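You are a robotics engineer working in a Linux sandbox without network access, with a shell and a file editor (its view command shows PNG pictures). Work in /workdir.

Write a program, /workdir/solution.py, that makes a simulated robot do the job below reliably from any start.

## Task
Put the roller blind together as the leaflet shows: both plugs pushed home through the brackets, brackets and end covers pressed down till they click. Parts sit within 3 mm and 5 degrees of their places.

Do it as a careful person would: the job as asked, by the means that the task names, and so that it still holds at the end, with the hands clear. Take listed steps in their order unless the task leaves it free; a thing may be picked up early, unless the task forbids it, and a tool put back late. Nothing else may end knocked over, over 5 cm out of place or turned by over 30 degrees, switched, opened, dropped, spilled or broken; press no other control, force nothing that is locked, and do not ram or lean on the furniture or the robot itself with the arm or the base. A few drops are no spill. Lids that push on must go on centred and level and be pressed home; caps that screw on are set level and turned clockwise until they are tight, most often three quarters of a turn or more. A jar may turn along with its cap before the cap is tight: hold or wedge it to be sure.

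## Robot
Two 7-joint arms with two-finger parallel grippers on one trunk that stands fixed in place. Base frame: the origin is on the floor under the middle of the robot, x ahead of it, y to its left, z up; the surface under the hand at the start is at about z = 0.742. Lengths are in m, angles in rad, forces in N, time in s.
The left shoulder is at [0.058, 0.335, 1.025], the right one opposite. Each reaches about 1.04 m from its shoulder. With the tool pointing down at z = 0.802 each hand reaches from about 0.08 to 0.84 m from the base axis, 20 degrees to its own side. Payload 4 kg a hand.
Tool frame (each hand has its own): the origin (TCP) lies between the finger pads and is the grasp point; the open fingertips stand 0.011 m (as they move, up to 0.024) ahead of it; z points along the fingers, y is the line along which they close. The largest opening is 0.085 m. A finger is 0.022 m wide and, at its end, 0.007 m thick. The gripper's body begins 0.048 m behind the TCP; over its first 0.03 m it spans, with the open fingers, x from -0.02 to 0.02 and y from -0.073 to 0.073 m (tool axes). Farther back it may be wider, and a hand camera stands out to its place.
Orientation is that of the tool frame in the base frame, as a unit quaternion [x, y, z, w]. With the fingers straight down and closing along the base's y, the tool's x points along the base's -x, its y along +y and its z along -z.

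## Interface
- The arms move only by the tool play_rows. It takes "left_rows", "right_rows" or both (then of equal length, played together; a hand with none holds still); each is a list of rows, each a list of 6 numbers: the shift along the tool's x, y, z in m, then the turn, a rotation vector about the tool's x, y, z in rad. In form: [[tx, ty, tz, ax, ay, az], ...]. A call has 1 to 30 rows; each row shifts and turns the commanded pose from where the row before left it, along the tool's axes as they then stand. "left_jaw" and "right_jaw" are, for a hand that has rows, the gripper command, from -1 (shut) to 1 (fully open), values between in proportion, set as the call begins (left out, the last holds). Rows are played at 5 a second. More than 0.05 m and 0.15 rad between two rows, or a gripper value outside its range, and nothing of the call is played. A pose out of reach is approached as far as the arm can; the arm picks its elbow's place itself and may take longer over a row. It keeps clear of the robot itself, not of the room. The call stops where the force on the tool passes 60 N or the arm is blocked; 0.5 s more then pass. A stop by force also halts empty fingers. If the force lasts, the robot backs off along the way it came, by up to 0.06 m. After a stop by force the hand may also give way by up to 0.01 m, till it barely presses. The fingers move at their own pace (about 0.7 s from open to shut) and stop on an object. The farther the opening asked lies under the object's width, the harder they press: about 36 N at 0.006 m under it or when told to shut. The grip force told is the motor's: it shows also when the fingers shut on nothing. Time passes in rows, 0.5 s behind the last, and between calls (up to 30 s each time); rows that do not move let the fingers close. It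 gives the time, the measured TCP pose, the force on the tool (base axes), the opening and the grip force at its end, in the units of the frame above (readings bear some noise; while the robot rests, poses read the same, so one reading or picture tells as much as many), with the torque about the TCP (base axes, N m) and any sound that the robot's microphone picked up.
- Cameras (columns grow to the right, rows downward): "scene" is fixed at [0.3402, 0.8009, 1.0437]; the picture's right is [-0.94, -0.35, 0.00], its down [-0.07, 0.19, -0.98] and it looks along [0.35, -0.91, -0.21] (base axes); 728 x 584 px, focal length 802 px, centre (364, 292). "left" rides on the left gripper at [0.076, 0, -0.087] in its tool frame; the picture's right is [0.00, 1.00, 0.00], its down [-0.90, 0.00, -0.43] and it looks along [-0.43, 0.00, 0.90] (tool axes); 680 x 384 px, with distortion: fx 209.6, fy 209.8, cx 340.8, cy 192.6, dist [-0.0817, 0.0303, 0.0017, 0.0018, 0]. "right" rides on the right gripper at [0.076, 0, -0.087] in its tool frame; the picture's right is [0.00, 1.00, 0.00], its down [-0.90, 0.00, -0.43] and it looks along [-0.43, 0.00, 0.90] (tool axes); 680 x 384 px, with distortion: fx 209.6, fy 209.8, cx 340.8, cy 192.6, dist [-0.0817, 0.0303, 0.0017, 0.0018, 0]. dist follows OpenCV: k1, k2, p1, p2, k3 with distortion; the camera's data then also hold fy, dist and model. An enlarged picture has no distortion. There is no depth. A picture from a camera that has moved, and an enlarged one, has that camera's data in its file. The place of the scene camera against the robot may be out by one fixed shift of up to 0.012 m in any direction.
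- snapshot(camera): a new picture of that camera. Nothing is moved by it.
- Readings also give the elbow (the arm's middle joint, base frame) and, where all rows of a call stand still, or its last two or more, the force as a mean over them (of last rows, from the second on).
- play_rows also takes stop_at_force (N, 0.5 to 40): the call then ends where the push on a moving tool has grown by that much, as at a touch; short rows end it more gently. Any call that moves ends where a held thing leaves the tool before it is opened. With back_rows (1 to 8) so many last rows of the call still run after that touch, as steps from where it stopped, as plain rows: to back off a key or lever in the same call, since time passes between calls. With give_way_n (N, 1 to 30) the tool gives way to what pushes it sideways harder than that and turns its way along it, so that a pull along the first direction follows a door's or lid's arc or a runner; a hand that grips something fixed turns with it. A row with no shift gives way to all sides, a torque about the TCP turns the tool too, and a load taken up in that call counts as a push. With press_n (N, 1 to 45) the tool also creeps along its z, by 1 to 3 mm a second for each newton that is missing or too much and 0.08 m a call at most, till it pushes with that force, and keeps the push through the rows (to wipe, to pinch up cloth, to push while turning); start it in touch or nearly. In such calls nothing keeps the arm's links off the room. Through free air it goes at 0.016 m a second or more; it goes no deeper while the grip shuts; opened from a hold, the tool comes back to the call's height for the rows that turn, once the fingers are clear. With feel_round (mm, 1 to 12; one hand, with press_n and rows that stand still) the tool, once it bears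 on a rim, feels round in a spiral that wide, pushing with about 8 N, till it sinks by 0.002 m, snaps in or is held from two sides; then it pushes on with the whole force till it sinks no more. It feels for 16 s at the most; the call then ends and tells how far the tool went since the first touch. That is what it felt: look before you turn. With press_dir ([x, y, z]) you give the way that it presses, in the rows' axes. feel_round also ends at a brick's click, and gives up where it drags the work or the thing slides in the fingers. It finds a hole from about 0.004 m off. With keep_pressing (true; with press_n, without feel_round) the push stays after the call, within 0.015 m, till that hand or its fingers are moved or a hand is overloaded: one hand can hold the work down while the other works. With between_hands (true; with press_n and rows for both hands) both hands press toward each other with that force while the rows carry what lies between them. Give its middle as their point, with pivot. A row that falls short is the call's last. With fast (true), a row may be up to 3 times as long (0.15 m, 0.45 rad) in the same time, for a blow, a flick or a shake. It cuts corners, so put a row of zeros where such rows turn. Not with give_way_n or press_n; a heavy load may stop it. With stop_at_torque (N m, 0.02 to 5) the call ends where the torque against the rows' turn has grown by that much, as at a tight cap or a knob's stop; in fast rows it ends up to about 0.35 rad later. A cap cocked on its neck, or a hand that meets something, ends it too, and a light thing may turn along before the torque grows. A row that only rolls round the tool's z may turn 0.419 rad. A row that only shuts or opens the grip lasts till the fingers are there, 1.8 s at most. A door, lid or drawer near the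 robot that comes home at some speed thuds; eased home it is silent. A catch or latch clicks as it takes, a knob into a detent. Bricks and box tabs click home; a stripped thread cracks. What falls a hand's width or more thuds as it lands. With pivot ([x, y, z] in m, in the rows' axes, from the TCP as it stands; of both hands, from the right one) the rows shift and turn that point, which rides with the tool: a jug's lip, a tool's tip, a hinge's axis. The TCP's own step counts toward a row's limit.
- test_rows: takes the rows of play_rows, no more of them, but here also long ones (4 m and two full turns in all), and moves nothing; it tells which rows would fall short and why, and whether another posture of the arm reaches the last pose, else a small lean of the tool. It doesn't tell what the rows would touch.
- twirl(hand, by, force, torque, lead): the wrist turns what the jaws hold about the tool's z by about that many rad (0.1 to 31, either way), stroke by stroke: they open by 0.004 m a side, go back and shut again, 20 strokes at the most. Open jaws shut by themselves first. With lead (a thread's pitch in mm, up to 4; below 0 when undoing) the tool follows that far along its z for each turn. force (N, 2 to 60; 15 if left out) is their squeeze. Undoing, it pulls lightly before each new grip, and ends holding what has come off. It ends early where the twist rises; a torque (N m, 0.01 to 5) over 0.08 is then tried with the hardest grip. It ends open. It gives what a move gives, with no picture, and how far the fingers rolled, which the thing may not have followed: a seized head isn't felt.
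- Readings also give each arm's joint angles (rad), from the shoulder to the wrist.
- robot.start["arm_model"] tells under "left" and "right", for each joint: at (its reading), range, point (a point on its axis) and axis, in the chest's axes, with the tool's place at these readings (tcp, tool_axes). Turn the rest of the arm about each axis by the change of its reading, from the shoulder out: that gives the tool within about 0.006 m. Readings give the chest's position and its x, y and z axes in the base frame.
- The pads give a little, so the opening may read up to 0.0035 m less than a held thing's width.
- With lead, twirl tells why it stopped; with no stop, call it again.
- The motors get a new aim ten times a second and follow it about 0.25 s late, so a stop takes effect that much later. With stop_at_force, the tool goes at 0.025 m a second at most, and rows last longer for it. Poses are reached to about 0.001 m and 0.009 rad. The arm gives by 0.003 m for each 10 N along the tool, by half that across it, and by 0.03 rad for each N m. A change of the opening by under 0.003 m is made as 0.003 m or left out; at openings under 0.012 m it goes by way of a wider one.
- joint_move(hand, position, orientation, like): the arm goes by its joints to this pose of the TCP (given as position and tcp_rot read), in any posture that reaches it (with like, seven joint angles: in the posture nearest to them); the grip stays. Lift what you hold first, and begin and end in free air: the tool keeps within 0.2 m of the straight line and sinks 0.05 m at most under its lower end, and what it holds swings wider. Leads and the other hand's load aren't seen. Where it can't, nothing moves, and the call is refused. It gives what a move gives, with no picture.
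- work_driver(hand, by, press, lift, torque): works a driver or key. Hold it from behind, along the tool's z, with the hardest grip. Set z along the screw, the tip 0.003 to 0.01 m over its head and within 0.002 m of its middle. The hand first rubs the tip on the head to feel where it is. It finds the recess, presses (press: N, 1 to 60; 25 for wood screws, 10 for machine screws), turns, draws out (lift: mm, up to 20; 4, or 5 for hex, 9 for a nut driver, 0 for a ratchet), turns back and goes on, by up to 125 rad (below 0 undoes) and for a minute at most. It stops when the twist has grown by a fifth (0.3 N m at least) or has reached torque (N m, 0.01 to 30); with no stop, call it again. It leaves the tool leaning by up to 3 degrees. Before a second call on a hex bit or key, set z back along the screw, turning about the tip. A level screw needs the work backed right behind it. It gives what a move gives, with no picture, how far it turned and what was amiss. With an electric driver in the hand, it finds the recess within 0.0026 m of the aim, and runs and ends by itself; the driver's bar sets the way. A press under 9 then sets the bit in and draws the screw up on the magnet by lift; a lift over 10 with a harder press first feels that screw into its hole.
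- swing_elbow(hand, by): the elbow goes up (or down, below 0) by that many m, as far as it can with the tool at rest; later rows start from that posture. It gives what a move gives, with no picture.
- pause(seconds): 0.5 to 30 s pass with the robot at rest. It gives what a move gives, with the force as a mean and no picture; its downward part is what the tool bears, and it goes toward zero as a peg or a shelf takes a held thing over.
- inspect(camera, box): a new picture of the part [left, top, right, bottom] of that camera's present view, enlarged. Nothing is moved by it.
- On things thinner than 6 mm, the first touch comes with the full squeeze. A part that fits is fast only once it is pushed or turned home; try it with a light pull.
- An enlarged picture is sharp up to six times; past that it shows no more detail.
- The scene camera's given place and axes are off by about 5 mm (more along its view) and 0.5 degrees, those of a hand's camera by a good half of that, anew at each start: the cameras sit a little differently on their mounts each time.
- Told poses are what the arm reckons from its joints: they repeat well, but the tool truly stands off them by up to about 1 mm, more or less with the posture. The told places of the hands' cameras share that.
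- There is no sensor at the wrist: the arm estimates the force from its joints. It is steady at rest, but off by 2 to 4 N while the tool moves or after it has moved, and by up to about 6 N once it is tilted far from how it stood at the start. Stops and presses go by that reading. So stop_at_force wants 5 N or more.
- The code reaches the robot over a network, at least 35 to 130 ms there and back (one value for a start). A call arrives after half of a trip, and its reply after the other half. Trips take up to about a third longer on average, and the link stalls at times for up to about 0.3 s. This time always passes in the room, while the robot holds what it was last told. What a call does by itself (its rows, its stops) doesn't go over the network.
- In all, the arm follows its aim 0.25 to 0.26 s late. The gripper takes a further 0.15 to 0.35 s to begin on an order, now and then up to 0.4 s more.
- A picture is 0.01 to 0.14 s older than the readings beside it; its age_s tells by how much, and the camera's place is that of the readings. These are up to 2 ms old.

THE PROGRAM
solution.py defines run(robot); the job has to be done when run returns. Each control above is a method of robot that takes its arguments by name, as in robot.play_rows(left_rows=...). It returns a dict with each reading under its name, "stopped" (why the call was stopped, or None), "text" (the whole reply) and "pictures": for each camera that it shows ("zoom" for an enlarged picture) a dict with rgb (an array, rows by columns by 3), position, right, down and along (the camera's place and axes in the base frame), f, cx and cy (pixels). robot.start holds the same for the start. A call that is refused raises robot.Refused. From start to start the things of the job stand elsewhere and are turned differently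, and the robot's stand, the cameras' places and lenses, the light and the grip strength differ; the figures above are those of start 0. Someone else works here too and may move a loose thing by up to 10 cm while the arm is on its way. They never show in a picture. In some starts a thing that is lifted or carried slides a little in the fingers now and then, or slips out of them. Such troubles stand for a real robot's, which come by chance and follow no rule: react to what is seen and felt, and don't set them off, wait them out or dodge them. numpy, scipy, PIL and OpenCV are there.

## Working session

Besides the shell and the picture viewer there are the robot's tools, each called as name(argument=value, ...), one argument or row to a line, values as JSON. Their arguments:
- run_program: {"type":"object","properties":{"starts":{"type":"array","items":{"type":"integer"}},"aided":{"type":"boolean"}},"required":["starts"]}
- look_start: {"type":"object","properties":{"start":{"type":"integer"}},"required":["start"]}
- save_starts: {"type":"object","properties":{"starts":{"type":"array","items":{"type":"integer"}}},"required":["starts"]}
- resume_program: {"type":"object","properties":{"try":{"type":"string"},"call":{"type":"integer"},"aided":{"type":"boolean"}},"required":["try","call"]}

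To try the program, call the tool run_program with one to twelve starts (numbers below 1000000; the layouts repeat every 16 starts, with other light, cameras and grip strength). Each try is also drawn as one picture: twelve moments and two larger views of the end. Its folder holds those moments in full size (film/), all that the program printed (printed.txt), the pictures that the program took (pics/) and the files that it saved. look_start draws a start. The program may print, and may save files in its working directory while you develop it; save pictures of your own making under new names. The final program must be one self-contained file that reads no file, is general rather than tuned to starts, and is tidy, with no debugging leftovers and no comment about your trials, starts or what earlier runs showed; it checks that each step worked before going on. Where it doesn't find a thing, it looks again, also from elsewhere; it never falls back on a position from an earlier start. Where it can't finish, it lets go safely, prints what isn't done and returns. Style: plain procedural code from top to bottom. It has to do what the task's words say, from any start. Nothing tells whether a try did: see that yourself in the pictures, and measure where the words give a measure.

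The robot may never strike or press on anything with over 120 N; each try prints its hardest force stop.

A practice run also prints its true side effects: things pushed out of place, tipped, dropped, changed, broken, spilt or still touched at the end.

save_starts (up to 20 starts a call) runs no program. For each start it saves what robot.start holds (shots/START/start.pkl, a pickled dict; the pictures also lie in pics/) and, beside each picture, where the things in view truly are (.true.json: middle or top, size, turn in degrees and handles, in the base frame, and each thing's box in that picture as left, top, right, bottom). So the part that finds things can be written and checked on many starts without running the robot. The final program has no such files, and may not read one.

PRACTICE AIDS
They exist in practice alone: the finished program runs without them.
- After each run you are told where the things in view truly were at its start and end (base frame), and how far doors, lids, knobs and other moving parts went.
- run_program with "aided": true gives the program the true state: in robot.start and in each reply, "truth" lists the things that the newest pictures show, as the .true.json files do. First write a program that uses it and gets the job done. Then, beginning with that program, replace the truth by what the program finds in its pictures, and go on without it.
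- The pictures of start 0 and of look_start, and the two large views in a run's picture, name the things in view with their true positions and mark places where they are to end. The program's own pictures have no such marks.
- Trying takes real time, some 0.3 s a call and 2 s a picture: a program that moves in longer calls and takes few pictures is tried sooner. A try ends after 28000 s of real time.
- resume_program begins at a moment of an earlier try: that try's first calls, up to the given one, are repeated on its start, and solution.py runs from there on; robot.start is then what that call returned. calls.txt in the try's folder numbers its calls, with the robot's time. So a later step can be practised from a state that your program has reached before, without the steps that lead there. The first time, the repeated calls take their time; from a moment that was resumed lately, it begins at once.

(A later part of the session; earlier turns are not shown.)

```bash
cd /workdir && wc -l src/*.py dev/dbg.py && cat src/g_steps.py
```

```text
   95 src/a_head.py
  156 src/b_shapes.py
  158 src/c_fit.py
  116 src/d_kinds.py
  319 src/d_move.py
  288 src/e_find.py
  268 src/f_handle.py
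  412 src/g_steps.py
   92 dev/dbg.py
 1904 total

# ---------------------------------------------------------------- fitting the parts

IN_HAND = [3 * MM, 0.6 * MM, 3 * MM, DEG, 6 * DEG, DEG]
RAIL_PLAY = [4 * MM, 4 * MM, 0.8 * MM, 0.02 * DEG, 0.02 * DEG, 0.7 * DEG]
SLIDES = (0, 3, -3, 6, -6, 9, -9)
TO_AND_FRO = np.array([1, 1, -1, -1, -1, -1, 1, 1]) / 2


def work_spot(name, end):
    """The point that has to be seen while a part goes in, in the base frame."""
    along, height = {"bracket": (SLOT, 0.02), "roller": (SLOT - 0.01, 0.04), "cover": (SLOT + 0.006, 0.05)}.get(name, (SLOT + 0.02, AXIS))
    return apply(state.rail, (end * along, 0, height))


def bring_helper(end, across):
    """Brings the free hand's camera to where it sees the held part and its seat across a hand's present view."""
    grip = state.grip
    spot, holder = work_spot(grip.name, end), tool(grip.hand)
    other_sight = unit(apply(tool(across), CAMERA[:3, 3]) - spot)
    points = apply(holder @ grip.held, grip.form.points[::10])
    points = apply(inv(holder), points[np.linalg.norm(points - spot, axis=1) < 0.09])
    solids = [brick(*box) for box in hand_boxes(gap(grip.hand))]
    telling = {"bracket": (X, 0.5), "roller": (Y, 0.75), "cover": (Y, 0.8)}.get(grip.name, (Y, 0.7))

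    def dislike(eye):
        sight = unit(eye - spot)
        return (4 * hidden(points, apply(inv(holder), eye), solids, 3 * MM).mean() + 2 * (sight @ other_sight) ** 2
                + 6 * max(sight @ other_sight - 0.75, 0) + 3 * max(telling[1] - abs(sight @ state.rail[:3, :3] @ telling[0]), 0))

    go_to_see(OTHER[grip.hand], spot, 0.27, dislike)


def fit_with_assembly(guesses, views, start, slides, seated=False):
    """Fits a part along with the assembly: first the assembly from places about where it was, then each guess of the part.
    The guesses of a seated part go along with the assembly."""
    form = assembly()
    for view in views:
        view.hiders += loose_hiders()

    def attempt(guess, pose, reach=start):
        rail = frame((*pose[:2, 3], state.table + RAIL_HEIGHT), level(pose)[:3, :3])
        bodies = [body(guess.form, rail @ inv(state.rail) @ guess.pose if seated else guess.pose, guess.spread, guess.axes),
                  body(form, rail, RAIL_PLAY)]
        fit(bodies, views, reach)
        return bodies

    best = max((attempt(guesses[0], state.rail @ frame(slide * MM * X)) for slide in slides), key=lambda bodies: bodies[1].share)
    if best[1].share < 0.75:
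        best = max([best] + [attempt(guesses[0] if seated else best[0], best[1].pose @ frame(slide * MM * Y), 1.2 * MM)
                             for slide in SLIDES[1:5]], key=lambda bodies: bodies[1].share)
    best = max([best] + [attempt(guess, best[1].pose) for guess in guesses], key=lambda bodies: bodies[0].share + bodies[1].share)
    for view in views: dump('fit', view, best)
    note('fit %.2f %.2f' % (best[0].share, best[1].share), 'rail', dd(best[1].pose, state.rail), truth_line(*best))
    if best[1].share < 0.55:
        raise Failed("the rail is not where it was")
    state.rail = best[1].pose
    return best[0]


def measure(end, widely):
    """Finds how the part lies in the hand and where the assembly is, from both hands' cameras.
    The hand that holds the roller can't see its ends, so the other hand looks from two places."""
    grip = state.grip
    spot, holder, helper = work_spot(grip.name, end), tool(grip.hand), OTHER[grip.hand]
    views = [look(helper, spot, 0.06) if grip.name == "roller" else look(grip.hand, spot, 0.05)]
    if grip.name == "roller":
        bring_helper(end, helper)
    views.append(look(helper, spot, 0.06))
    slips = [SAME] + [frame(-drop * MM * holder[2, :3], rot(turn * DEG * Y)) for drop, turn in ((4, 0), (8, 0), (0, 7), (0, -7)) if widely]
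    guesses = [body(grip.form, holder @ slip @ grip.held, IN_HAND, holder[:3, :3]) for slip in slips]
    part = fit_with_assembly(guesses, views, (2.5 if widely else 1.2) * MM, SLIDES if widely else SLIDES[:1])
    note('held', dd(inv(holder) @ part.pose, grip.held))
    if part.share < 0.5 or abs(gap(grip.hand) - grip.grasp.width) > grip.grasp.give:
        raise Failed(f"the {grip.name} has shifted in the fingers")
    grip.held = inv(holder) @ part.pose


def over_seat(seat, offset):
    """The tool pose that holds the part at an offset from its seat, both in the rail's frame."""
    pose = state.rail @ shifted(seat, offset)
    if "plug" in state.grip.name or state.grip.name == "roller":
        across = pose[:3, :3].T @ state.grip.level @ state.grip.held[:3, 1]
        pose = pose @ frame(axes=rot(np.arctan2(across[2], across[1]) * X))
    return pose @ inv(state.grip.held)


def approach(name, end, entry):
    """Carries the held part to where it enters, an offset from its seat. Gives the seat's twin that it aims at."""
    grip = state.grip
    cost, pose = easiest(grip.hand, name, state.rail @ seat_of(name, end), grip.held, grip.grasp.opening, known_points())
    if cost == np.inf:
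        raise Failed(f"the {name} can't be fitted as it is held")
    seat, grip.level = inv(state.rail) @ pose, (pose @ inv(grip.held))[:3, :3]
    clear = entry + 0.015 * unit(entry) + 0.006 * Z
    park(OTHER[grip.hand])
    travel(grip.hand, over_seat(seat, clear), pose @ inv(grip.held))
    bring_helper(end or -SIDE[OTHER[grip.hand]], grip.hand)
    measure(end or -SIDE[OTHER[grip.hand]], True)
    return seat


def align(seat, end, entry):
    """Brings the held part exactly to where it enters."""
    grip = state.grip
    for attempt in range(4):
        goal = over_seat(seat, entry)
        glide(grip.hand, goal, 0.01)
        settle(grip.hand, goal)
        measure(end or -SIDE[OTHER[grip.hand]], attempt == 0)
        if apart(goal, over_seat(seat, entry))[0] < 0.8 * MM:
            break
    settle(grip.hand, over_seat(seat, entry))


def short_of(seat):
    """Where the held part is against its seat, in the rail's axes."""
    return (inv(state.rail) @ tool(state.grip.hand) @ state.grip.held)[:3, 3] - seat[:3, 3]


def nudge(hand, by, step=0.01, **options):
    """Moves the tool by a step given in the rail's axes."""
    return glide(hand, shifted(aim(hand), state.rail[:3, :3] @ by), step, **options)


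def press(hand, direction, newtons, sway=np.zeros(3), twist=np.zeros(3), **options):
    """Presses along a direction, if asked swaying or twisting to and fro. All are given in the rail's axes."""
    to_tool = tool(hand)[:3, :3].T @ state.rail[:3, :3]
    rows = np.outer(TO_AND_FRO, np.r_[to_tool @ sway, to_tool @ twist])
    play(hand, rows.tolist(), press_n=newtons, press_dir=(to_tool @ unit(direction)).tolist(), **options)
    state.aim[hand] = tool(hand)
    told('press %d' % newtons, hand)


def lower(seat, aside=np.zeros(3)):
    """Lowers the held part toward its seat till it bears on something. Tells how high over the seat it is."""
    hand = state.grip.hand
    feel(hand, aim(hand) @ inv(tool(hand)) @ over_seat(seat, aside), 1.2 * MM)
    told('lowered', hand); note(short_of(seat) * 1e3)
    return short_of(seat)[2]


def clips(steps):
    return [step for step in steps if step[0] in ("bracket", "cover")]


def clicked():
    """Whether one more clip has clicked than those fitted before."""
    return state.clicks > len(clips(state.fitted))


def press_till_click(hand, forces):
    """Presses the held clip down harder and harder till it has clicked."""
    for newtons in forces:
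        if not clicked():
            press(hand, -Z, newtons)
    press(hand, -Z, 2)


def easiest_pose(hand, poses, opening):
    """The easiest of some tool poses given in the rail's frame."""
    obstacles = known_points()
    return min((state.rail @ pose for pose in poses), key=lambda pose: effort(hand, pose, opening, obstacles))


def press_down(name, end):
    """Presses on the top of a clip with the shut fingertips, swaying a little, till it clicks.
    The arm gives outward under load, so the push is aimed a little toward its shoulder."""
    hand = "right" if end == RIGHT_END else "left"
    top = apply(seat_of(name, end), (KINDS[name].form.points[:, 2].max() + 0.02) * Z)
    rise(hand)
    park(OTHER[hand])
    jaws(hand, 0)
    goal = easiest_pose(hand, [frame(top, upright(yaw, lean, HALF / 2)) @ frame(-fingertip(0) * Z)
                               for yaw in (0, HALF) for lean in (0, 0.2)], 0.0)
    travel(hand, goal)
    earlier, way = state.clicks, 0.35 * unit((SHOULDERS[hand] - goal[:3, 3]) * [1, 1, 0]) @ state.rail[:3, :3] - Z
    feel(hand, shifted(goal, -0.022 * Z), 1.2 * MM)
    told('tip touch', hand, goal)
    for newtons in (16, 24, 32, 42):
        if state.clicks <= earlier:
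            press(hand, way, newtons, sway=MM * Y)
    press(hand, way, 2)
    nudge(hand, 0.05 * Z)


def press_popped(end):
    """Presses down again what was heard to pop out, first at the end last worked on."""
    fitted = clips(on_rail())
    for each in (end or LEFT_END) * np.array([1, -1, 1, -1]):
        for step in [step for step in fitted if step[1] == each][-1:]:
            if state.clicks < len(fitted):
                press_down(*step)
    if state.clicks < len(fitted):
        print("A clip has not been heard to click")
    state.clicks = len(fitted)


def find_at_seat(name, end):
    """Looks from two places for a part at its seat. Gives it with its shift from there, in the rail's axes, and its turn."""
    seat, views = seat_of(name, end), []
    hand = "right" if end == RIGHT_END else "left"
    spot = apply(state.rail, (-SIDE[hand] * SLOT, 0, AXIS))
    rise(hand)
    park(OTHER[hand])
    jaws(hand, WIDEST)
    for side in unit(np.array([(0.15 * SIDE[hand], -0.8, 0.6), (-0.35 * SIDE[hand], 0.35, 0.85)])) @ rot(0.3 * np.sin(2 * state.surveys - 2) * Z):
        go_to_see(hand, spot, 0.22, lambda eye: 6 - 6 * unit(eye - spot) @ state.rail[:3, :3] @ side)
        views.append(look(hand, spot, 0.055))
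    outward, most = way_out(name, end)
    guesses = [body(KINDS[name].form, state.rail @ shifted(seat, by * outward), [3 * MM] * 3 + [3 * DEG] * 3) for by in np.arange(0, most, 4 * MM)]
    part = fit_with_assembly(guesses, views, 2.5 * MM, SLIDES, seated=True)
    note('off seat', dd(inv(state.rail) @ part.pose, seat), 'clicks', state.clicks)
    if part.share < 0.55:
        state.placed = False
        raise Failed(f"the {name} is not to be seen at its place")
    part.name, part.shift, part.turn = name, (inv(state.rail) @ part.pose - seat)[:3, 3], apart(part.pose, state.rail @ seat)[1]
    return part


def leave_placed(height):
    hand = state.grip.hand
    release()
    state.placed = True
    nudge(hand, height * Z)


def place_bracket(end):
    hand, entry = state.grip.hand, 0.012 * Z
    seat = approach("bracket", end, entry)
    for _ in range(3):
        align(seat, end, entry)
        lower(seat)
        press_till_click(hand, (10, 16, 24) if short_of(seat)[2] < 3 * MM else (10, 16))
        note(short_of(seat) * 1e3)
        if clicked() or short_of(seat)[2] < 3 * MM:
            return leave_placed(0.06)
        nudge(hand, 1.3 * entry - short_of(seat))
    raise Failed("the bracket doesn't go into its slot")


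def place_roller(end):
    hand, entry = state.grip.hand, 0.042 * Z
    seat = approach("roller", end, entry)
    for _ in range(3):
        align(seat, end, entry)
        if lower(seat) < 3 * MM:
            return leave_placed(0.08)
        nudge(hand, 1.1 * entry - short_of(seat), 0.004)
    raise Failed("the roller doesn't go between the brackets")


def over_roller(hand, end):
    """Brings the open hand over the middle of the fitted roller, leaning toward an end. Gives the pose in which it grips."""
    middle, grasp = seat_of("roller", 0) @ (SAME if end == LEFT_END else TURNED), KINDS["roller"].grasps[0]
    goal = easiest_pose(hand, [middle @ roll @ frame(axes=rot(lean * DEG * Y)) @ grasp.pose for roll in ROLLS for lean in (20, 35)], grasp.opening)
    rise(hand)
    jaws(hand, grasp.opening)
    travel(hand, shifted(goal, 0.05 * Z), goal)
    return goal


def drive_plug(hand, end, to_go, axis, swing):
    """Pushes a gripped plug in against the other hand, which holds the roller, and lets go of both.
    The plug sits tight, so it is turned to and fro about an axis of the rail: less near home, where it would wrench the bracket."""
    other, start = OTHER[hand], tool(hand)

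    def span():
        return end * (tool(hand) - tool(other))[:3, 3] @ state.rail[:3, 0]

    at_home, left, newtons = span() - to_go, [np.inf] * 3 + [to_go], 13
    pivot = apply(inv(start) @ state.rail, (end * (SLOT + to_go), 0, AXIS)) * [1, 0, 1]
    for _ in range(60):
        press(hand, -end * X, newtons, twist=axis * np.clip(left[-1] / (3 * MM) * DEG, 1.5 * DEG, swing), pivot=pivot.tolist())
        left.append(span() - at_home)
        note('to go %.1f' % (1e3 * left[-1]), force(other))
        there = left[-1] < -3 * MM or left[-1] < 0.5 * MM and left[-2] - left[-1] < 0.25 * MM
        if there or newtons > 20 and left[-4] - left[-1] < 0.5 * MM:
            break
        if left[-2] - left[-1] < max(MM, 0.1 * left[-1]):
            newtons = min(newtons + 2, 21)
    for _ in range(2):
        press(hand, -end * X, 1)
    state.rail = state.rail @ frame(((tool(hand) - start)[:3, 3] @ state.rail[:3, 0] + end * (to_go - max(span() - at_home, 0))) * X)
    state.grip, state.placed = None, True
    jaws(other, KINDS["roller"].grasps[0].opening)
    jaws(hand, KINDS["idle plug"].grasps[0].opening)
    nudge(hand, end * 4 * MM * X)
    nudge(hand, 0.06 * Z)


def place_plug(end):
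    hand, name = state.grip.hand, state.grip.name
    entry = end * (state.grip.form.points[:, 0].max() + 3 * MM) * X
    seat = approach(name, end, entry)
    align(seat, end, entry)
    backing = over_roller(OTHER[hand], end)
    nudge(hand, -end * 6 * MM * X, 1.2 * MM, stop_at_force=6)
    told('fed', hand); note(short_of(seat) * 1e3)
    try:
        close_on(OTHER[hand], backing, KINDS["roller"].grasps[0], "roller")
    except Failed:
        nudge(hand, end * 0.015 * X)
        raise
    nudge(OTHER[hand], (AXIS + 0.5 * MM - seat_of("roller", 0)[2, 3]) * Z)
    drive_plug(hand, end, end * short_of(seat)[0], X, 6 * DEG)


def place_cover(end):
    """The lips under the cover's top may catch on the bracket or on the plug's head; then it is shifted a little."""
    hand, entry = state.grip.hand, 0.05 * Z - end * 0.5 * MM * X
    seat = approach("cover", end, entry)
    for _ in range(3):
        align(seat, end, entry)
        for attempt, inward in enumerate((0.5, 1.5, -0.7, 2.5)):
            aside = -end * inward * MM * X
            if attempt > 0:
                settle(hand, over_seat(seat, aside + 9 * MM * Z))
            if lower(seat, aside) > 7 * MM:
                break
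            press_till_click(hand, (12, 20, 28))
            note(short_of(seat) * 1e3)
            if clicked() or short_of(seat)[2] < 1.8 * MM:
                return leave_placed(0.07)
        nudge(hand, (0.055 - short_of(seat)[2]) * Z, 0.004)
    raise Failed("the cover doesn't go over the bracket")


def secure_clip(name, end):
    """Sees that a bracket or a cover sits down and has clicked. One that sits askew is taken off and set again."""
    for attempt in range(4):
        part = find_at_seat(name, end)
        if np.linalg.norm(part.shift) < 1.8 * MM and part.turn < 3.5 * DEG and (clicked() or attempt > 1 and part.shift[2] < 0.5 * MM):
            return
        if np.linalg.norm(part.shift) < 2.8 * MM:
            press_down(name, end)
        else:
            fetch(part, end)
            PLACE[name](end)
    raise Failed(f"the {name} doesn't click home")


def secure_roller(name, end):
    part = find_at_seat(name, end)
    if np.linalg.norm(apply(inv(state.rail) @ part.pose, -SLOT * X) - apply(seat_of(name, end), -SLOT * X)) > 3 * MM:
        fetch(part, end)
        raise Failed("the roller doesn't lie in its cradle")


def secure_plug(name, end):
    """Sees that a plug's head lies against the bracket; if not, grips it again and pushes."""
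    hand, grasps = fitting_hands(name, end)[0], KINDS[name].grasps
    for attempt in range(4):
        to_go = end * find_at_seat(name, end).shift[0]
        if to_go < 0.7 * MM:
            return
        plug = shifted(seat_of(name, end), end * to_go * X)
        goal = easiest_pose(hand, [plug @ roll @ grasp.pose for roll in ROLLS for grasp in grasps[:2]], grasps[0].opening)
        jaws(hand, grasps[0].opening)
        travel(hand, shifted(goal, 0.05 * Z), goal)
        close_on(OTHER[hand], over_roller(OTHER[hand], end), KINDS["roller"].grasps[0], "roller")
        close_on(hand, goal, grasps[0], name)
        drive_plug(hand, end, to_go, *((Z, 3 * DEG) if attempt % 2 else (X, 6 * DEG)))
    raise Failed(f"the {name} doesn't go home")


PLACE = {"bracket": place_bracket, "roller": place_roller, "spring plug": place_plug, "idle plug": place_plug, "cover": place_cover}
SECURE = {"bracket": secure_clip, "roller": secure_roller, "spring plug": secure_plug, "idle plug": secure_plug, "cover": secure_clip}
ATTEMPTS = 12


def do_step(name, end):
    """Fetches, places and secures a part. After a mishap it looks the table over again and tries anew."""
    for attempt in range(ATTEMPTS):
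        try:
            free_hands()
            if attempt > 0 or state.rail is None:
                survey([name] if state.found else KINDS)
            if not state.placed:
                part = confirmed_part(name, end)
                state.placed = in_its_seat(centre(part))
            if not state.placed:
                fetch(part, end)
                PLACE[name](end)
            SECURE[name](name, end)
            press_popped(end)
            state.fitted.append((name, end))
            state.placed = False
            state.last_seen.pop(name, None)
            checkpoint()
            return True
        except (Failed, state.robot.Refused) as trouble:
            print(f"Trying again: {trouble}")
    return False


def run(robot):
    vars(state).update(robot=robot, reading=robot.start, lens=robot.start["pictures"], mount={hand: SAME for hand in HANDS},
                       table=0.742, levels={}, table_colour={}, heights=np.zeros(MAP.shape[:2]), rail=None, found={},
                       fitted=[], grip=None, placed=False, clicks=0, surveys=0,
                       mishaps={hand: [] for hand in HANDS}, refuted=[], last_seen={}, borne=[])
    state.aim = {hand: tool(hand) for hand in HANDS}
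    restore()
    for step in STEPS:
        if step not in state.fitted and not do_step(*step):
            print("Not fitted:", ", ".join(name for name, _ in STEPS[len(state.fitted):]))
            break
    for finish in (free_hands, lambda: park("left"), lambda: park("right")):
        try:
            finish()
        except (Failed, robot.Refused) as trouble:
            print(trouble)
```

```bash
cd /workdir && cat src/a_head.py src/d_move.py dev/dbg.py
```

```text
"""Puts the roller blind together: brackets, roller, spring plug, idle plug, end covers.

Parts are found by fitting their edges to enlarged pictures of the hand cameras. Poses are
4 x 4 matrices in the base frame, lengths are in m, angles in rad and forces in N.
"""
import functools
import itertools
from types import SimpleNamespace as Record

import cv2
import numpy as np
from scipy import linalg, ndimage
from scipy.spatial.transform import Rotation

MM = 0.001
DEG = np.pi / 180
X, Y, Z = np.eye(3)
HANDS = ("left", "right")
OTHER = {"left": "right", "right": "left"}
SIDE = {"left": 1, "right": -1}


class Failed(Exception):
    """A step could not be done."""


class NoWay(Failed):
    """An arm could not get to a pose."""


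# ---------------------------------------------------------------- geometry

def rot(vector):
    return Rotation.from_rotvec(vector).as_matrix()


def rotvec(matrix):
    return Rotation.from_matrix(matrix).as_rotvec()


def frame(place=(0, 0, 0), axes=np.eye(3)):
    pose = np.eye(4)
    pose[:3, :3], pose[:3, 3] = axes, place
    return pose


def inv(pose):
    return frame(-pose[:3, :3].T @ pose[:3, 3], pose[:3, :3].T)


def apply(pose, points):
    return np.asarray(points) @ pose[:3, :3].T + pose[:3, 3]


def shifted(pose, by):
    return frame(pose[:3, 3] + by, pose[:3, :3])


def unit(vectors):
    return vectors / (np.linalg.norm(vectors, axis=-1, keepdims=True) + 1e-12)


def wrap(angle):
    return (angle + np.pi) % (2 * np.pi) - np.pi


def heading(vector):
    return np.arctan2(vector[1], vector[0])


def level(pose):
    return frame(pose[:3, 3], rot(heading(pose[:3, 0]) * Z))


def centre(item):
    return apply(item.pose, (item.form.points.min(axis=0) + item.form.points.max(axis=0)) / 2)


def apart(a, b):
    """The distance and the angle between two poses."""
    return np.linalg.norm(a[:3, 3] - b[:3, 3]), np.linalg.norm(rotvec(a[:3, :3].T @ b[:3, :3]))


# ---------------------------------------------------------------- the robot

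SHOULDERS = {hand: np.array([0.058, 0.335 * SIDE[hand], 1.025]) for hand in HANDS}
UPPER_ARM, FOREARM, WRIST_TO_TOOL, TRUNK_CLEARANCE = 0.4208, 0.3143, 0.3095, 0.11
JOINT_LIMITS = np.array([3.054, 2.199, 3.054, 2.531, 3.054, 2.042, 3.054])
WIDEST = 0.085
CAMERA = frame((0.076, 0, -0.087), rot(-25.5 * DEG * Y) @ rot(90 * DEG * Z))
PIXEL_MIDDLE = 0.5
STILL = [0.0] * 6

state = Record()


# ---------------------------------------------------------------- moving the arms

CARRY = 0.14


def act(name, **arguments):
    """Calls the robot, keeps count of the clips heard to click in or pop out, and notices when the held part is gone."""
    reply = getattr(state.robot, name)(**arguments)
    if "left_position" in reply:
        state.reading = reply
    heard = " ".join(line for line in reply["text"].splitlines() if line.startswith("heard"))
    state.clicks += heard.count("snap") + heard.count("click") - heard.count("pop")
    if "left the tool" in reply["text"]:
        state.reading = state.robot.pause(seconds=1.5)
    if state.grip is not None and gap(state.grip.hand) < 2 * MM:
        lost, state.grip = state.grip, None
        state.last_seen[lost.name] = centre(Record(form=lost.form, pose=tool(lost.hand) @ lost.held))
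        state.placed = in_its_seat(state.last_seen[lost.name])
        raise Failed(f"the {lost.name} slipped out of the fingers")
    return reply


def tool(hand):
    return frame(state.reading[f"{hand}_position"], Rotation.from_quat(state.reading[f"{hand}_tcp_rot"]).as_matrix())


def joints_of(hand):
    return np.array(state.reading[f"{hand}_joint angles"])


def gap(hand):
    return max(round(state.reading[f"{hand}_finger_gap"], 4), 0.0)


def force(hand):
    return np.array(state.reading[f"{hand}_contact_force"])


def holds(hand):
    return state.grip is not None and state.grip.hand == hand


def upright(yaw, lean=0.0, toward=0.0):
    """Tool axes with the camera's side at the heading yaw, the fingers leaning from straight down toward a heading."""
    return rot(lean * np.array([np.sin(toward), -np.cos(toward), 0])) @ rot(yaw * Z) @ np.diag([1.0, -1, -1])


def euler(axes, bent_back=False):
    """Angles about z, y and z again of a stack of rotations."""
    sign = -1 if bent_back else 1
    return np.c_[np.arctan2(sign * axes[:, 1, 2], sign * axes[:, 0, 2]), sign * np.arccos(np.clip(axes[:, 2, 2], -1, 1)),
                 np.arctan2(sign * axes[:, 2, 1], -sign * axes[:, 2, 0])]


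def arm_at(hand, joints):
    """Points along the arm from the shoulder to the fingers, and the tool's pose, at joint angles."""
    side = SIDE[hand]
    angles = joints * [-side, 1, side, 1, side, 1, side]
    upper = Rotation.from_euler("ZYZ", angles[:3]).as_matrix()
    fore = upper @ rot(angles[3] * Y)
    axes = fore @ Rotation.from_euler("ZYZ", angles[4:]).as_matrix() @ np.diag([-1.0, -1, 1])
    chain = np.cumsum([SHOULDERS[hand], UPPER_ARM * upper[:, 2], FOREARM * fore[:, 2], WRIST_TO_TOOL * axes[:, 2]], axis=0)
    pose = frame(chain[-1], axes)
    return np.vstack([*np.linspace(chain[:-1], chain[1:] - 0.02 * axes[:, 2], 6), apply(pose, (0.05, 0, -0.1))]), pose


def posture(hand, pose, near=None):
    """The easiest joint angles for a tool pose, if asked near others, and how awkward they are (inf when out of reach)."""
    side = SIDE[hand]
    reach = pose[:3, 3] - WRIST_TO_TOOL * pose[:3, 2] - SHOULDERS[hand]
    distance = np.linalg.norm(reach)
    if not 0.27 < distance < UPPER_ARM + FOREARM - 0.008:
        return None, np.inf
    along = reach / distance
    ahead = (distance ** 2 + UPPER_ARM ** 2 - FOREARM ** 2) / (2 * distance)
    sideways = unit(np.cross(Z, along))
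    swivel = np.radians(np.arange(-30, 61, 10))
    out = np.cos(swivel)[:, None] * np.cross(along, sideways) + side * np.sin(swivel)[:, None] * sideways
    upper = (ahead * along + np.sqrt(UPPER_ARM ** 2 - ahead ** 2) * out) / UPPER_ARM
    fore = unit(reach - UPPER_ARM * upper)
    hinge = unit(np.cross(upper, fore))
    shoulder = euler(np.stack([np.cross(hinge, upper), hinge, upper], axis=2))
    elbow = np.arccos(np.sum(upper * fore, axis=1))
    wrist = np.stack([np.cross(hinge, fore), hinge, fore], axis=1) @ pose[:3, :3] @ np.diag([-1.0, -1, 1])
    joints = np.vstack([np.c_[shoulder, elbow, euler(wrist, back)] for back in (False, True)]) * [-side, 1, side, 1, side, 1, side]
    room = (JOINT_LIMITS - np.abs(joints)).min(axis=1)
    cost = (0.4 * np.tile(swivel - 0.15, 2) ** 2 + 0.15 * joints[:, 4] ** 2 + 0.03 * joints[:, 6] ** 2
            + 3 * np.maximum(0.45 - np.abs(joints[:, 5]), 0) + 4 * np.maximum(0.5 - room, 0)
            + 2 * np.maximum(0.7 - joints[:, 3], 0) + 40 * max(TRUNK_CLEARANCE - reach[0], 0) + np.where(room < 0.12, np.inf, 0))
    best = np.argmin(cost if near is None else cost + np.sum((joints - near) ** 2, axis=1))
    return joints[best], cost[best]


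def hand_points(opening):
    """The corners of the hand's boxes."""
    boxes = hand_boxes(opening)
    return np.concatenate([boxes[:, pick, range(3)] for pick in itertools.product((0, 1), repeat=3)])


def headroom(points):
    """How far points stand above the table and what may be on it."""
    cells = np.clip(((points[:, :2] - MAP[0, 0]) / CELL).round().astype(int), 0, np.array(MAP.shape[:2]) - 1)
    return points[:, 2] - state.table - state.heights[cells[:, 0], cells[:, 1]]


def known_points(but=None):
    """Points on the assembly and on the loose parts."""
    if state.rail is None:
        return np.zeros((0, 3))
    items = [Record(form=assembly(), pose=state.rail)] + [part for part in loose_parts() if part is not but]
    points = np.vstack([apply(state.rail, RAIL_TOP)] + [apply(item.pose, item.form.points) for item in items])
    return points[np.unique((points / 0.007).round(), axis=0, return_index=True)[1]]


def effort(hand, pose, opening, obstacles):
    """The cost of a tool pose: an awkward posture, nearness to things on the table, and earlier mishaps there."""
    if pose[2, 2] > -0.3:
        return np.inf
    corners = apply(pose, hand_points(opening))
    if corners[:, 2].min() < state.table + 0.8 * MM:
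        return np.inf
    cost = posture(hand, pose)[1]
    if cost == np.inf:
        return cost
    boxes, near = hand_boxes(opening), apply(inv(pose), obstacles)
    near = near[np.all(np.abs(near[:, :2]) < 0.11, axis=1) & (near[:, 2] < 0.03), None]
    depth = np.minimum(near - boxes[:, 0], boxes[:, 1] - near).min(axis=2).max(initial=-1.0)
    crowding = 0.25 - np.linalg.norm((corners - home(OTHER[hand])[:3, 3])[:, :2], axis=1).min()
    mishaps = sum(np.linalg.norm((other - pose)[:2, 3]) < 0.03 and apart(other, pose)[1] < 0.3 for other in state.mishaps[hand])
    return (cost + 0.3 * posture(hand, shifted(pose, 0.06 * Z))[1] + 20 * max(crowding, 0) + 1.2 * mishaps
            + 40 * max(0.005 - headroom(corners).min(), 0) + 300 * max(depth + 0.002, 0) + 1500 * max(depth - 0.001, 0))


def arm_gap(hand, joints):
    """How near the arm's middle line would be to the other arm's."""
    own, other = arm_at(hand, joints)[0], arm_at(OTHER[hand], joints_of(OTHER[hand]))[0]
    return np.linalg.norm(own[:, None] - other, axis=2).min()


def rows_between(start, goal, step=0.03):
    turn = rotvec(start[:3, :3].T @ goal[:3, :3])
    way = start[:3, :3].T @ (goal[:3, 3] - start[:3, 3])
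    count = max(1, int(np.ceil(max(np.linalg.norm(way) / step, np.linalg.norm(turn) / 0.12))))
    return [np.r_[rot(-turn * k / count) @ way / count, turn / count].tolist() for k in range(count)]


def play(hand, rows, **options):
    for first in range(0, len(rows), 30):
        reply = act("play_rows", **{f"{hand}_rows": rows[first:first + 30]}, **options)
        if reply["stopped"]:
            state.aim[hand] = tool(hand)
            break
    return reply


def jaws(hand, opening):
    if abs(gap(hand) - opening) > 3 * MM:
        play(hand, [STILL], **{f"{hand}_jaw": 2 * opening / WIDEST - 1})


def aim(hand):
    """The commanded pose: the last goal while the tool is there, else the pose that is read."""
    distance, angle = apart(state.aim[hand], tool(hand))
    return state.aim[hand] if distance < 2.5 * MM and angle < 1.2 * DEG else tool(hand)


def glide(hand, goal, step=0.03, **options):
    """Moves the tool along a straight line. Tells whether it went all the way."""
    rows = rows_between(aim(hand), goal, step) + [STILL]
    state.aim[hand] = goal
    return not play(hand, rows, **options)["stopped"]


def feel(hand, goal, step, forces=(7, 10, 13)):
    """Moves the tool toward a pose till it bears on something. Tells whether it went all the way.
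    The force reading is noisy, so a touch counts only when the firmer pushes end at it too."""
    return any(glide(hand, goal, step, stop_at_force=newtons) for newtons in forces)


def settle(hand, goal):
    """Brings the tool exactly to a pose close by."""
    for _ in range(4):
        distance, angle = apart(tool(hand), goal)
        if distance < 0.25 * MM and angle < 0.3 * DEG:
            break
        glide(hand, aim(hand) @ inv(tool(hand)) @ goal, 0.01)


def raised(hand, pose, height):
    """The pose at a height over the table at least, drawn toward the shoulder if the arm needs that."""
    pose = shifted(pose, max(state.table + height - pose[2, 3], 0) * Z)
    inward = unit((SHOULDERS[hand] - pose[:3, 3]) * [1, 1, 0])
    options = [shifted(pose, by * inward) for by in np.arange(0, 0.2, 0.01)]
    return min(options, key=lambda option: posture(hand, option)[1] + 12 * apart(option, pose)[0])


def rise(hand):
    """Lifts the hand clear of the things on the table."""
    if tool(hand)[2, 3] < state.table + CARRY - 0.01:
        glide(hand, shifted(tool(hand), min(0.06, state.table + CARRY - tool(hand)[2, 3]) * Z), 0.015)
    if tool(hand)[2, 3] < state.table + CARRY - 0.01:
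        glide(hand, raised(hand, tool(hand), CARRY))


def home(hand):
    return frame((0.3, 0.57 * SIDE[hand], state.table + 0.25), upright(0, 0.15))


def route_risk(hand, stops):
    """How near the hand and its load come to the room and the other arm on the way through postures."""
    points = hand_points(gap(hand))
    if holds(hand):
        points = np.r_[points, apply(state.grip.held, state.grip.form.points[::25])]
    risk, stops = 0.0, [joints_of(hand)] + stops
    for start, goal in zip(stops, stops[1:]):
        for joints in np.linspace(start, goal, 2 + int(np.abs(goal - start).max() / 0.15))[1:]:
            swept = apply(arm_at(hand, joints)[1], points)
            risk = max(risk, 0.03 - headroom(swept).min(), state.table + 0.07 - swept[:, 2].min(), 0.13 - arm_gap(hand, joints))
    return risk


def swing(hand, pose, joints, splits=2):
    """Goes to a posture by the joints, in halves where the robot refuses the whole way. Tells whether it arrived."""
    try:
        state.aim[hand] = pose
        act("joint_move", hand=hand, position=pose[:3, 3].tolist(), like=joints.tolist(),
            orientation=Rotation.from_matrix(pose[:3, :3]).as_quat().tolist())
    except state.robot.Refused:
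        midway = (joints_of(hand) + joints) / 2
        return splits > 0 and swing(hand, arm_at(hand, midway)[1], midway, splits - 1) and swing(hand, pose, joints, splits - 1)
    return apart(tool(hand), pose)[0] < 0.01


def travel(hand, goal, toward=None):
    """Brings the tool to a pose through free air, in a posture that suits the pose it goes toward next."""
    rise(hand)
    like = posture(hand, goal if toward is None else toward)[0]
    over = raised(hand, goal, CARRY)
    drawn = [shifted(pose, [min(0.45 - pose[0, 3], 0), 0, max(state.table + 0.24 - pose[2, 3], 0)]) for pose in (tool(hand), over)]
    routes = []
    for extra, poses in enumerate([[over], [drawn[0], over], [drawn[1], over], [*drawn, over], [home(hand), over]]):
        stops = [posture(hand, pose, joints_of(hand) if pose is drawn[0] else like) for pose in poses]
        if all(cost < np.inf for _, cost in stops):
            stops, costs = zip(*stops)
            routes.append((route_risk(hand, list(stops)) + 0.002 * (extra + sum(costs)), list(zip(poses, stops))))
    if not routes:
        raise Failed(f"the {hand} arm doesn't reach")
    note_route(hand, routes)
    if not all(swing(hand, *stop) for stop in min(routes, key=lambda route: route[0])[1]):
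        if apart(tool(hand), over)[1] < 1.7 and route_risk(hand, [posture(hand, over, joints_of(hand))[0]]) <= 0:
            glide(hand, over)
        if apart(tool(hand), over)[0] > 0.01 or apart(tool(hand), over)[1] > 0.05:
            state.mishaps[hand].append(goal)
            raise NoWay(f"the {hand} arm finds no way")
    if apart(over, goal)[0] > MM and not feel(hand, goal, 0.005, (10, 13)):
        raise Failed(f"the {hand} hand met something on its way down")


def park(hand):
    if apart(tool(hand), home(hand))[0] > 0.02:
        travel(hand, home(hand))


# ---------------------------------------------------------------- looking

def look(hand, point, half):
    """An enlarged view round a point, about half wide to its top and its bottom."""
    lens = state.lens[hand]
    seen = apply(inv(tool(hand) @ CAMERA @ state.mount[hand]), point)
    flat = np.clip(seen[:2] / max(seen[2], 0.01), -1.7, 1.7)
    square = flat @ flat
    middle = lens["f"] * flat * (1 + lens["dist"][0] * square + lens["dist"][1] * square ** 2) + [lens["cx"], lens["cy"]]
    size = np.array(lens["rgb"].shape[1::-1])
    box = size * np.clip(2 * half * lens["f"] / max(seen[2], 0.01) / size[1], 1 / 6, 1)
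    corner = np.clip(middle - box / 2, 0, size - box)
    reply = act("inspect", camera=hand, box=np.r_[corner, corner + box].round().astype(int).tolist())
    hiders = [([brick(*box) for box in hand_boxes(gap(each))[:-1 if each == hand else None]], tool(each), 0.4 * MM) for each in HANDS]
    return make_view(hand, reply["pictures"]["zoom"], hiders)


def viewpoint(hand, point, axes, distance):
    """The tool pose from which the camera sees a point at a distance, with the axes leaning outward if the arm needs that."""
    sight = apply(CAMERA, distance * unit(np.array([0, -0.255, 1])))
    outward = unit(np.cross(point - SHOULDERS[hand], Z))
    poses = {lean: frame(point, rot(lean * outward) @ axes) @ frame(-sight) for lean in (0, 0.15, 0.3, 0.45)}
    return poses[min(poses, key=lambda lean: posture(hand, poses[lean])[1] + 3 * lean)]


def best_viewpoint(hand, point, distance, dislike):
    """The best tool pose to see a point from. dislike gives the cost of seeing it from a place."""
    obstacles, best, best_cost = known_points(), None, np.inf
    sights = [rot(azimuth * DEG * Z) @ rot((90 + elevation) * DEG * Y) for azimuth in range(0, 360, 20) for elevation in (30, 45, 60, 75)]
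    options = sorted(((dislike(point - distance * axes[:, 2]), axes) for axes in sights), key=lambda option: option[0])
    for base, axes in options:
        if base >= best_cost:
            break
        for roll, aside in itertools.product(range(0, 360, 30), (0, -0.5, 0.5)):
            camera = frame(point - distance * axes[:, 2], axes @ rot(roll * DEG * Z) @ rot(aside * Y - 0.2 * X))
            pose = camera @ inv(CAMERA)
            cost = base + 0.3 * abs(aside) + 30 * max(state.table + 0.1 - pose[2, 3], 0)
            cost += effort(hand, pose, gap(hand), obstacles) if cost < best_cost else np.inf
            if cost < best_cost:
                cost += 40 * max(0.2 - arm_gap(hand, posture(hand, pose)[0]), 0)
                cost += 40 * max(0.04 - headroom(apply(pose, hand_points(gap(hand)))).min(), 0)
            if cost < best_cost:
                best, best_cost = pose, cost
    if best is None:
        raise Failed(f"the {hand} camera finds no place to look from")
    note_view(hand, best, best_cost)
    return best


def go_to_see(hand, point, distance, dislike):
    """Brings a hand's camera to see a point, from another place if the arm can't get to the best one."""
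    try:
        travel(hand, best_viewpoint(hand, point, distance, dislike))
    except NoWay:
        travel(hand, best_viewpoint(hand, point, distance, dislike))

import pickle, os, warnings
warnings.filterwarnings('ignore', 'Gimbal')
np.set_printoptions(suppress=True, precision=2, linewidth=200, legacy='1.25')
_n = [0, 0]
_log = open('log.txt', 'w')
def note(*a):
    print('[%d %.0fs]' % (_n[1], state.reading['time']), *[round(x, 2) if isinstance(x, float) else x for x in a], file=_log, flush=True)
_print = print
def print(*a, **k):
    _print(*a, **k)
    if 'file' not in k: note('!!!', *a)
def show(T): return '%s %s' % (np.round(T[:3, 3] * 1e3, 1), np.round(Rotation.from_matrix(T[:3, :3]).as_euler('ZYX', degrees=True), 1))
def dd(A, B): return '%s%s' % (np.round((A[:3, 3] - B[:3, 3]) * 1e3, 1), np.round(np.degrees(rotvec(A[:3, :3] @ B[:3, :3].T)), 1))
def to_bgr(view):
    l, b, r = np.moveaxis(view.image, 2, 0); b = b / 3; r = r / 2
    m = l - b / 3
    return np.clip(np.exp(np.dstack([m + b, m - r / 2, m + r / 2])) - 12, 0, 255).astype(np.uint8)
def dump(tag, view, items):
    im = to_bgr(view); im = np.clip(im * (125 / max(im.mean(), 60)), 0, 255).astype(np.uint8).copy()
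    for k, item in enumerate(items):
        e = outline(item.form, item.pose, view, view.hiders + [(o.form.solids, o.pose, 0.3 * MM) for o in items if o is not item])
        for w in e.where:
            cv2.circle(im, (int(w[0] * 16), int(w[1] * 16)), 12, (0, 0, 255) if k == 0 else (0, 255, 255), -1, cv2.LINE_AA, 4)
    _n[0] += 1
    cv2.putText(im, '%d %s c%d %s' % (_n[0], tag, _n[1], view.hand), (4, 14), 0, 0.5, (255, 255, 255))
    cv2.imwrite('dbg_%03d_c%03d_%s.jpg' % (_n[0], _n[1], tag.replace(' ', '_')), im)
def told(tag, hand, goal=None):
    r = state.reading
    extra = [l[:70] for l in r['text'].split('\n') if not l.startswith(('left_', 'right_', 'chest', 'time', 'left joints', 'right joints'))]
    note(tag, dd(tool(hand), goal) if goal is not None else '', 'F', force(hand), 'gap', gap(hand) * 1e3, *extra)
def note_route(hand, routes):
    r = min(routes, key=lambda r: r[0])
    points = hand_points(gap(hand))
    if holds(hand): points = np.r_[points, apply(state.grip.held, state.grip.form.points[::25])]
    stops = [joints_of(hand)] + [s[1] for s in r[1]]; t = []
    for a, b in zip(stops, stops[1:]):
        for j in np.linspace(a, b, 2 + int(np.abs(b - a).max() / 0.15))[1:]:
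            sw = apply(arm_at(hand, j)[1], points); t.append((headroom(sw).min(), sw[:, 2].min() - state.table, arm_gap(hand, j)))
    t = np.min(t, axis=0)
    if t[0] < 0.01 or t[1] < 0.06 or t[2] < 0.11: note('RISK', hand, 'room %.3f low %.3f arm %.3f' % tuple(t), len(r[1]), show(r[1][-1][0]))
def note_view(hand, pose, cost):
    if cost > 3: note('VIEW', hand, '%.1f' % cost, show(pose))
_truth = {}
def true_off(name, item):
    T = [t for t in _truth.get('all', []) if t['name'].endswith(name)]
    if not T: return ''
    d = min((centre(item) - t['centre'] for t in T), key=np.linalg.norm)
    return 'true%s' % np.round(d * 1e3, 1)
def truth_line(part, rail):
    T = _truth.get('all'); r = [t for t in T or [] if t['name'] == 'blind rail']
    if not r: return ''
    t = min(T, key=lambda t: np.linalg.norm(centre(part) - t['centre']) + (t is r[0]))
    R = rail.pose[:3, :3].T; e = R @ (rail.pose[:3, 3] - [0, 0, 0.003] - r[0]['centre']) * 1e3
    return 'ERR rail %s part %s tilt %s' % (e.round(1), (R @ (centre(part) - t['centre']) * 1e3 - e).round(1), t['tilt'])
_act = act
def act(name, **arguments):
    _n[1] += 1
    try: reply = _act(name, **arguments)
    except state.robot.Refused as e:
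        note('REFUSED', name, str(e)[:100], *[np.round(v, 2) if isinstance(v, list) else v for v in arguments.values() if np.size(v) < 8], joints_of(arguments.get('hand', 'left'))); raise
    except Failed:
        note('LOST at', show(tool('left')), show(tool('right')), name, [l for l in state.reading['text'].split('\n') if l.startswith('heard') or 'stopped' in l]); raise
    if reply.get('truth'): _truth['all'] = reply['truth']
    odd = [l for l in reply['text'].split('\n') if l.startswith('heard') or ('stopped' in l and 'as was asked' not in l) or 'short' in l]
    if odd: note('  *', name, *[l[:110] for l in odd])
    return reply
def checkpoint():
    note('CHECKPOINT', state.fitted[-1])
    keep = {k: v for k, v in vars(state).items() if k not in ('robot', 'reading')}
    keep['found'] = {n: [(p.pose, p.form is SUNK_BRACKET, p.merit) for p in ps] for n, ps in state.found.items()}
    keep['lens'] = {h: dict(state.lens[h], rgb=np.broadcast_to(np.float32(state.lens[h]['rgb'].mean()), (384, 680, 3))) for h in HANDS}
    keep['calls'] = _n[1]; keep['time'] = state.reading['time']
    pickle.dump(keep, open('state_%d.pkl' % len(state.fitted), 'wb'))
def restore():
    if RESUME:
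        import base64, zlib
        keep = pickle.loads(zlib.decompress(base64.b64decode(RESUME)))
        keep['found'] = {n: [Record(name=n, pose=p, form=SUNK_BRACKET if w else KINDS[n].form, merit=m, rank=m) for p, w, m in ps] for n, ps in keep['found'].items()}
        _n[1] = keep.pop('calls'); vars(state).update(keep); state.placed = False; state.clicks = len(clips(state.fitted))
_look = look
_looks = open('looks.pkl', 'wb')
def look(hand, point, half):
    v = _look(hand, point, half)
    meta = {k: x for k, x in vars(v).items() if k != 'image'}
    pickle.dump(dict(call=_n[1], meta=meta, level=float(state.lens[hand]['rgb'].mean()), mount=dict(state.mount), table=state.table, rail=state.rail, fitted=list(state.fitted),
                     truth=_truth.get('all'), grip=state.grip and (state.grip.hand, state.grip.name, tool(state.grip.hand) @ state.grip.held)), _looks); _looks.flush()
    return v
_run = run
def run(robot):
    _run(robot)
    robot.snapshot(camera='left')
```

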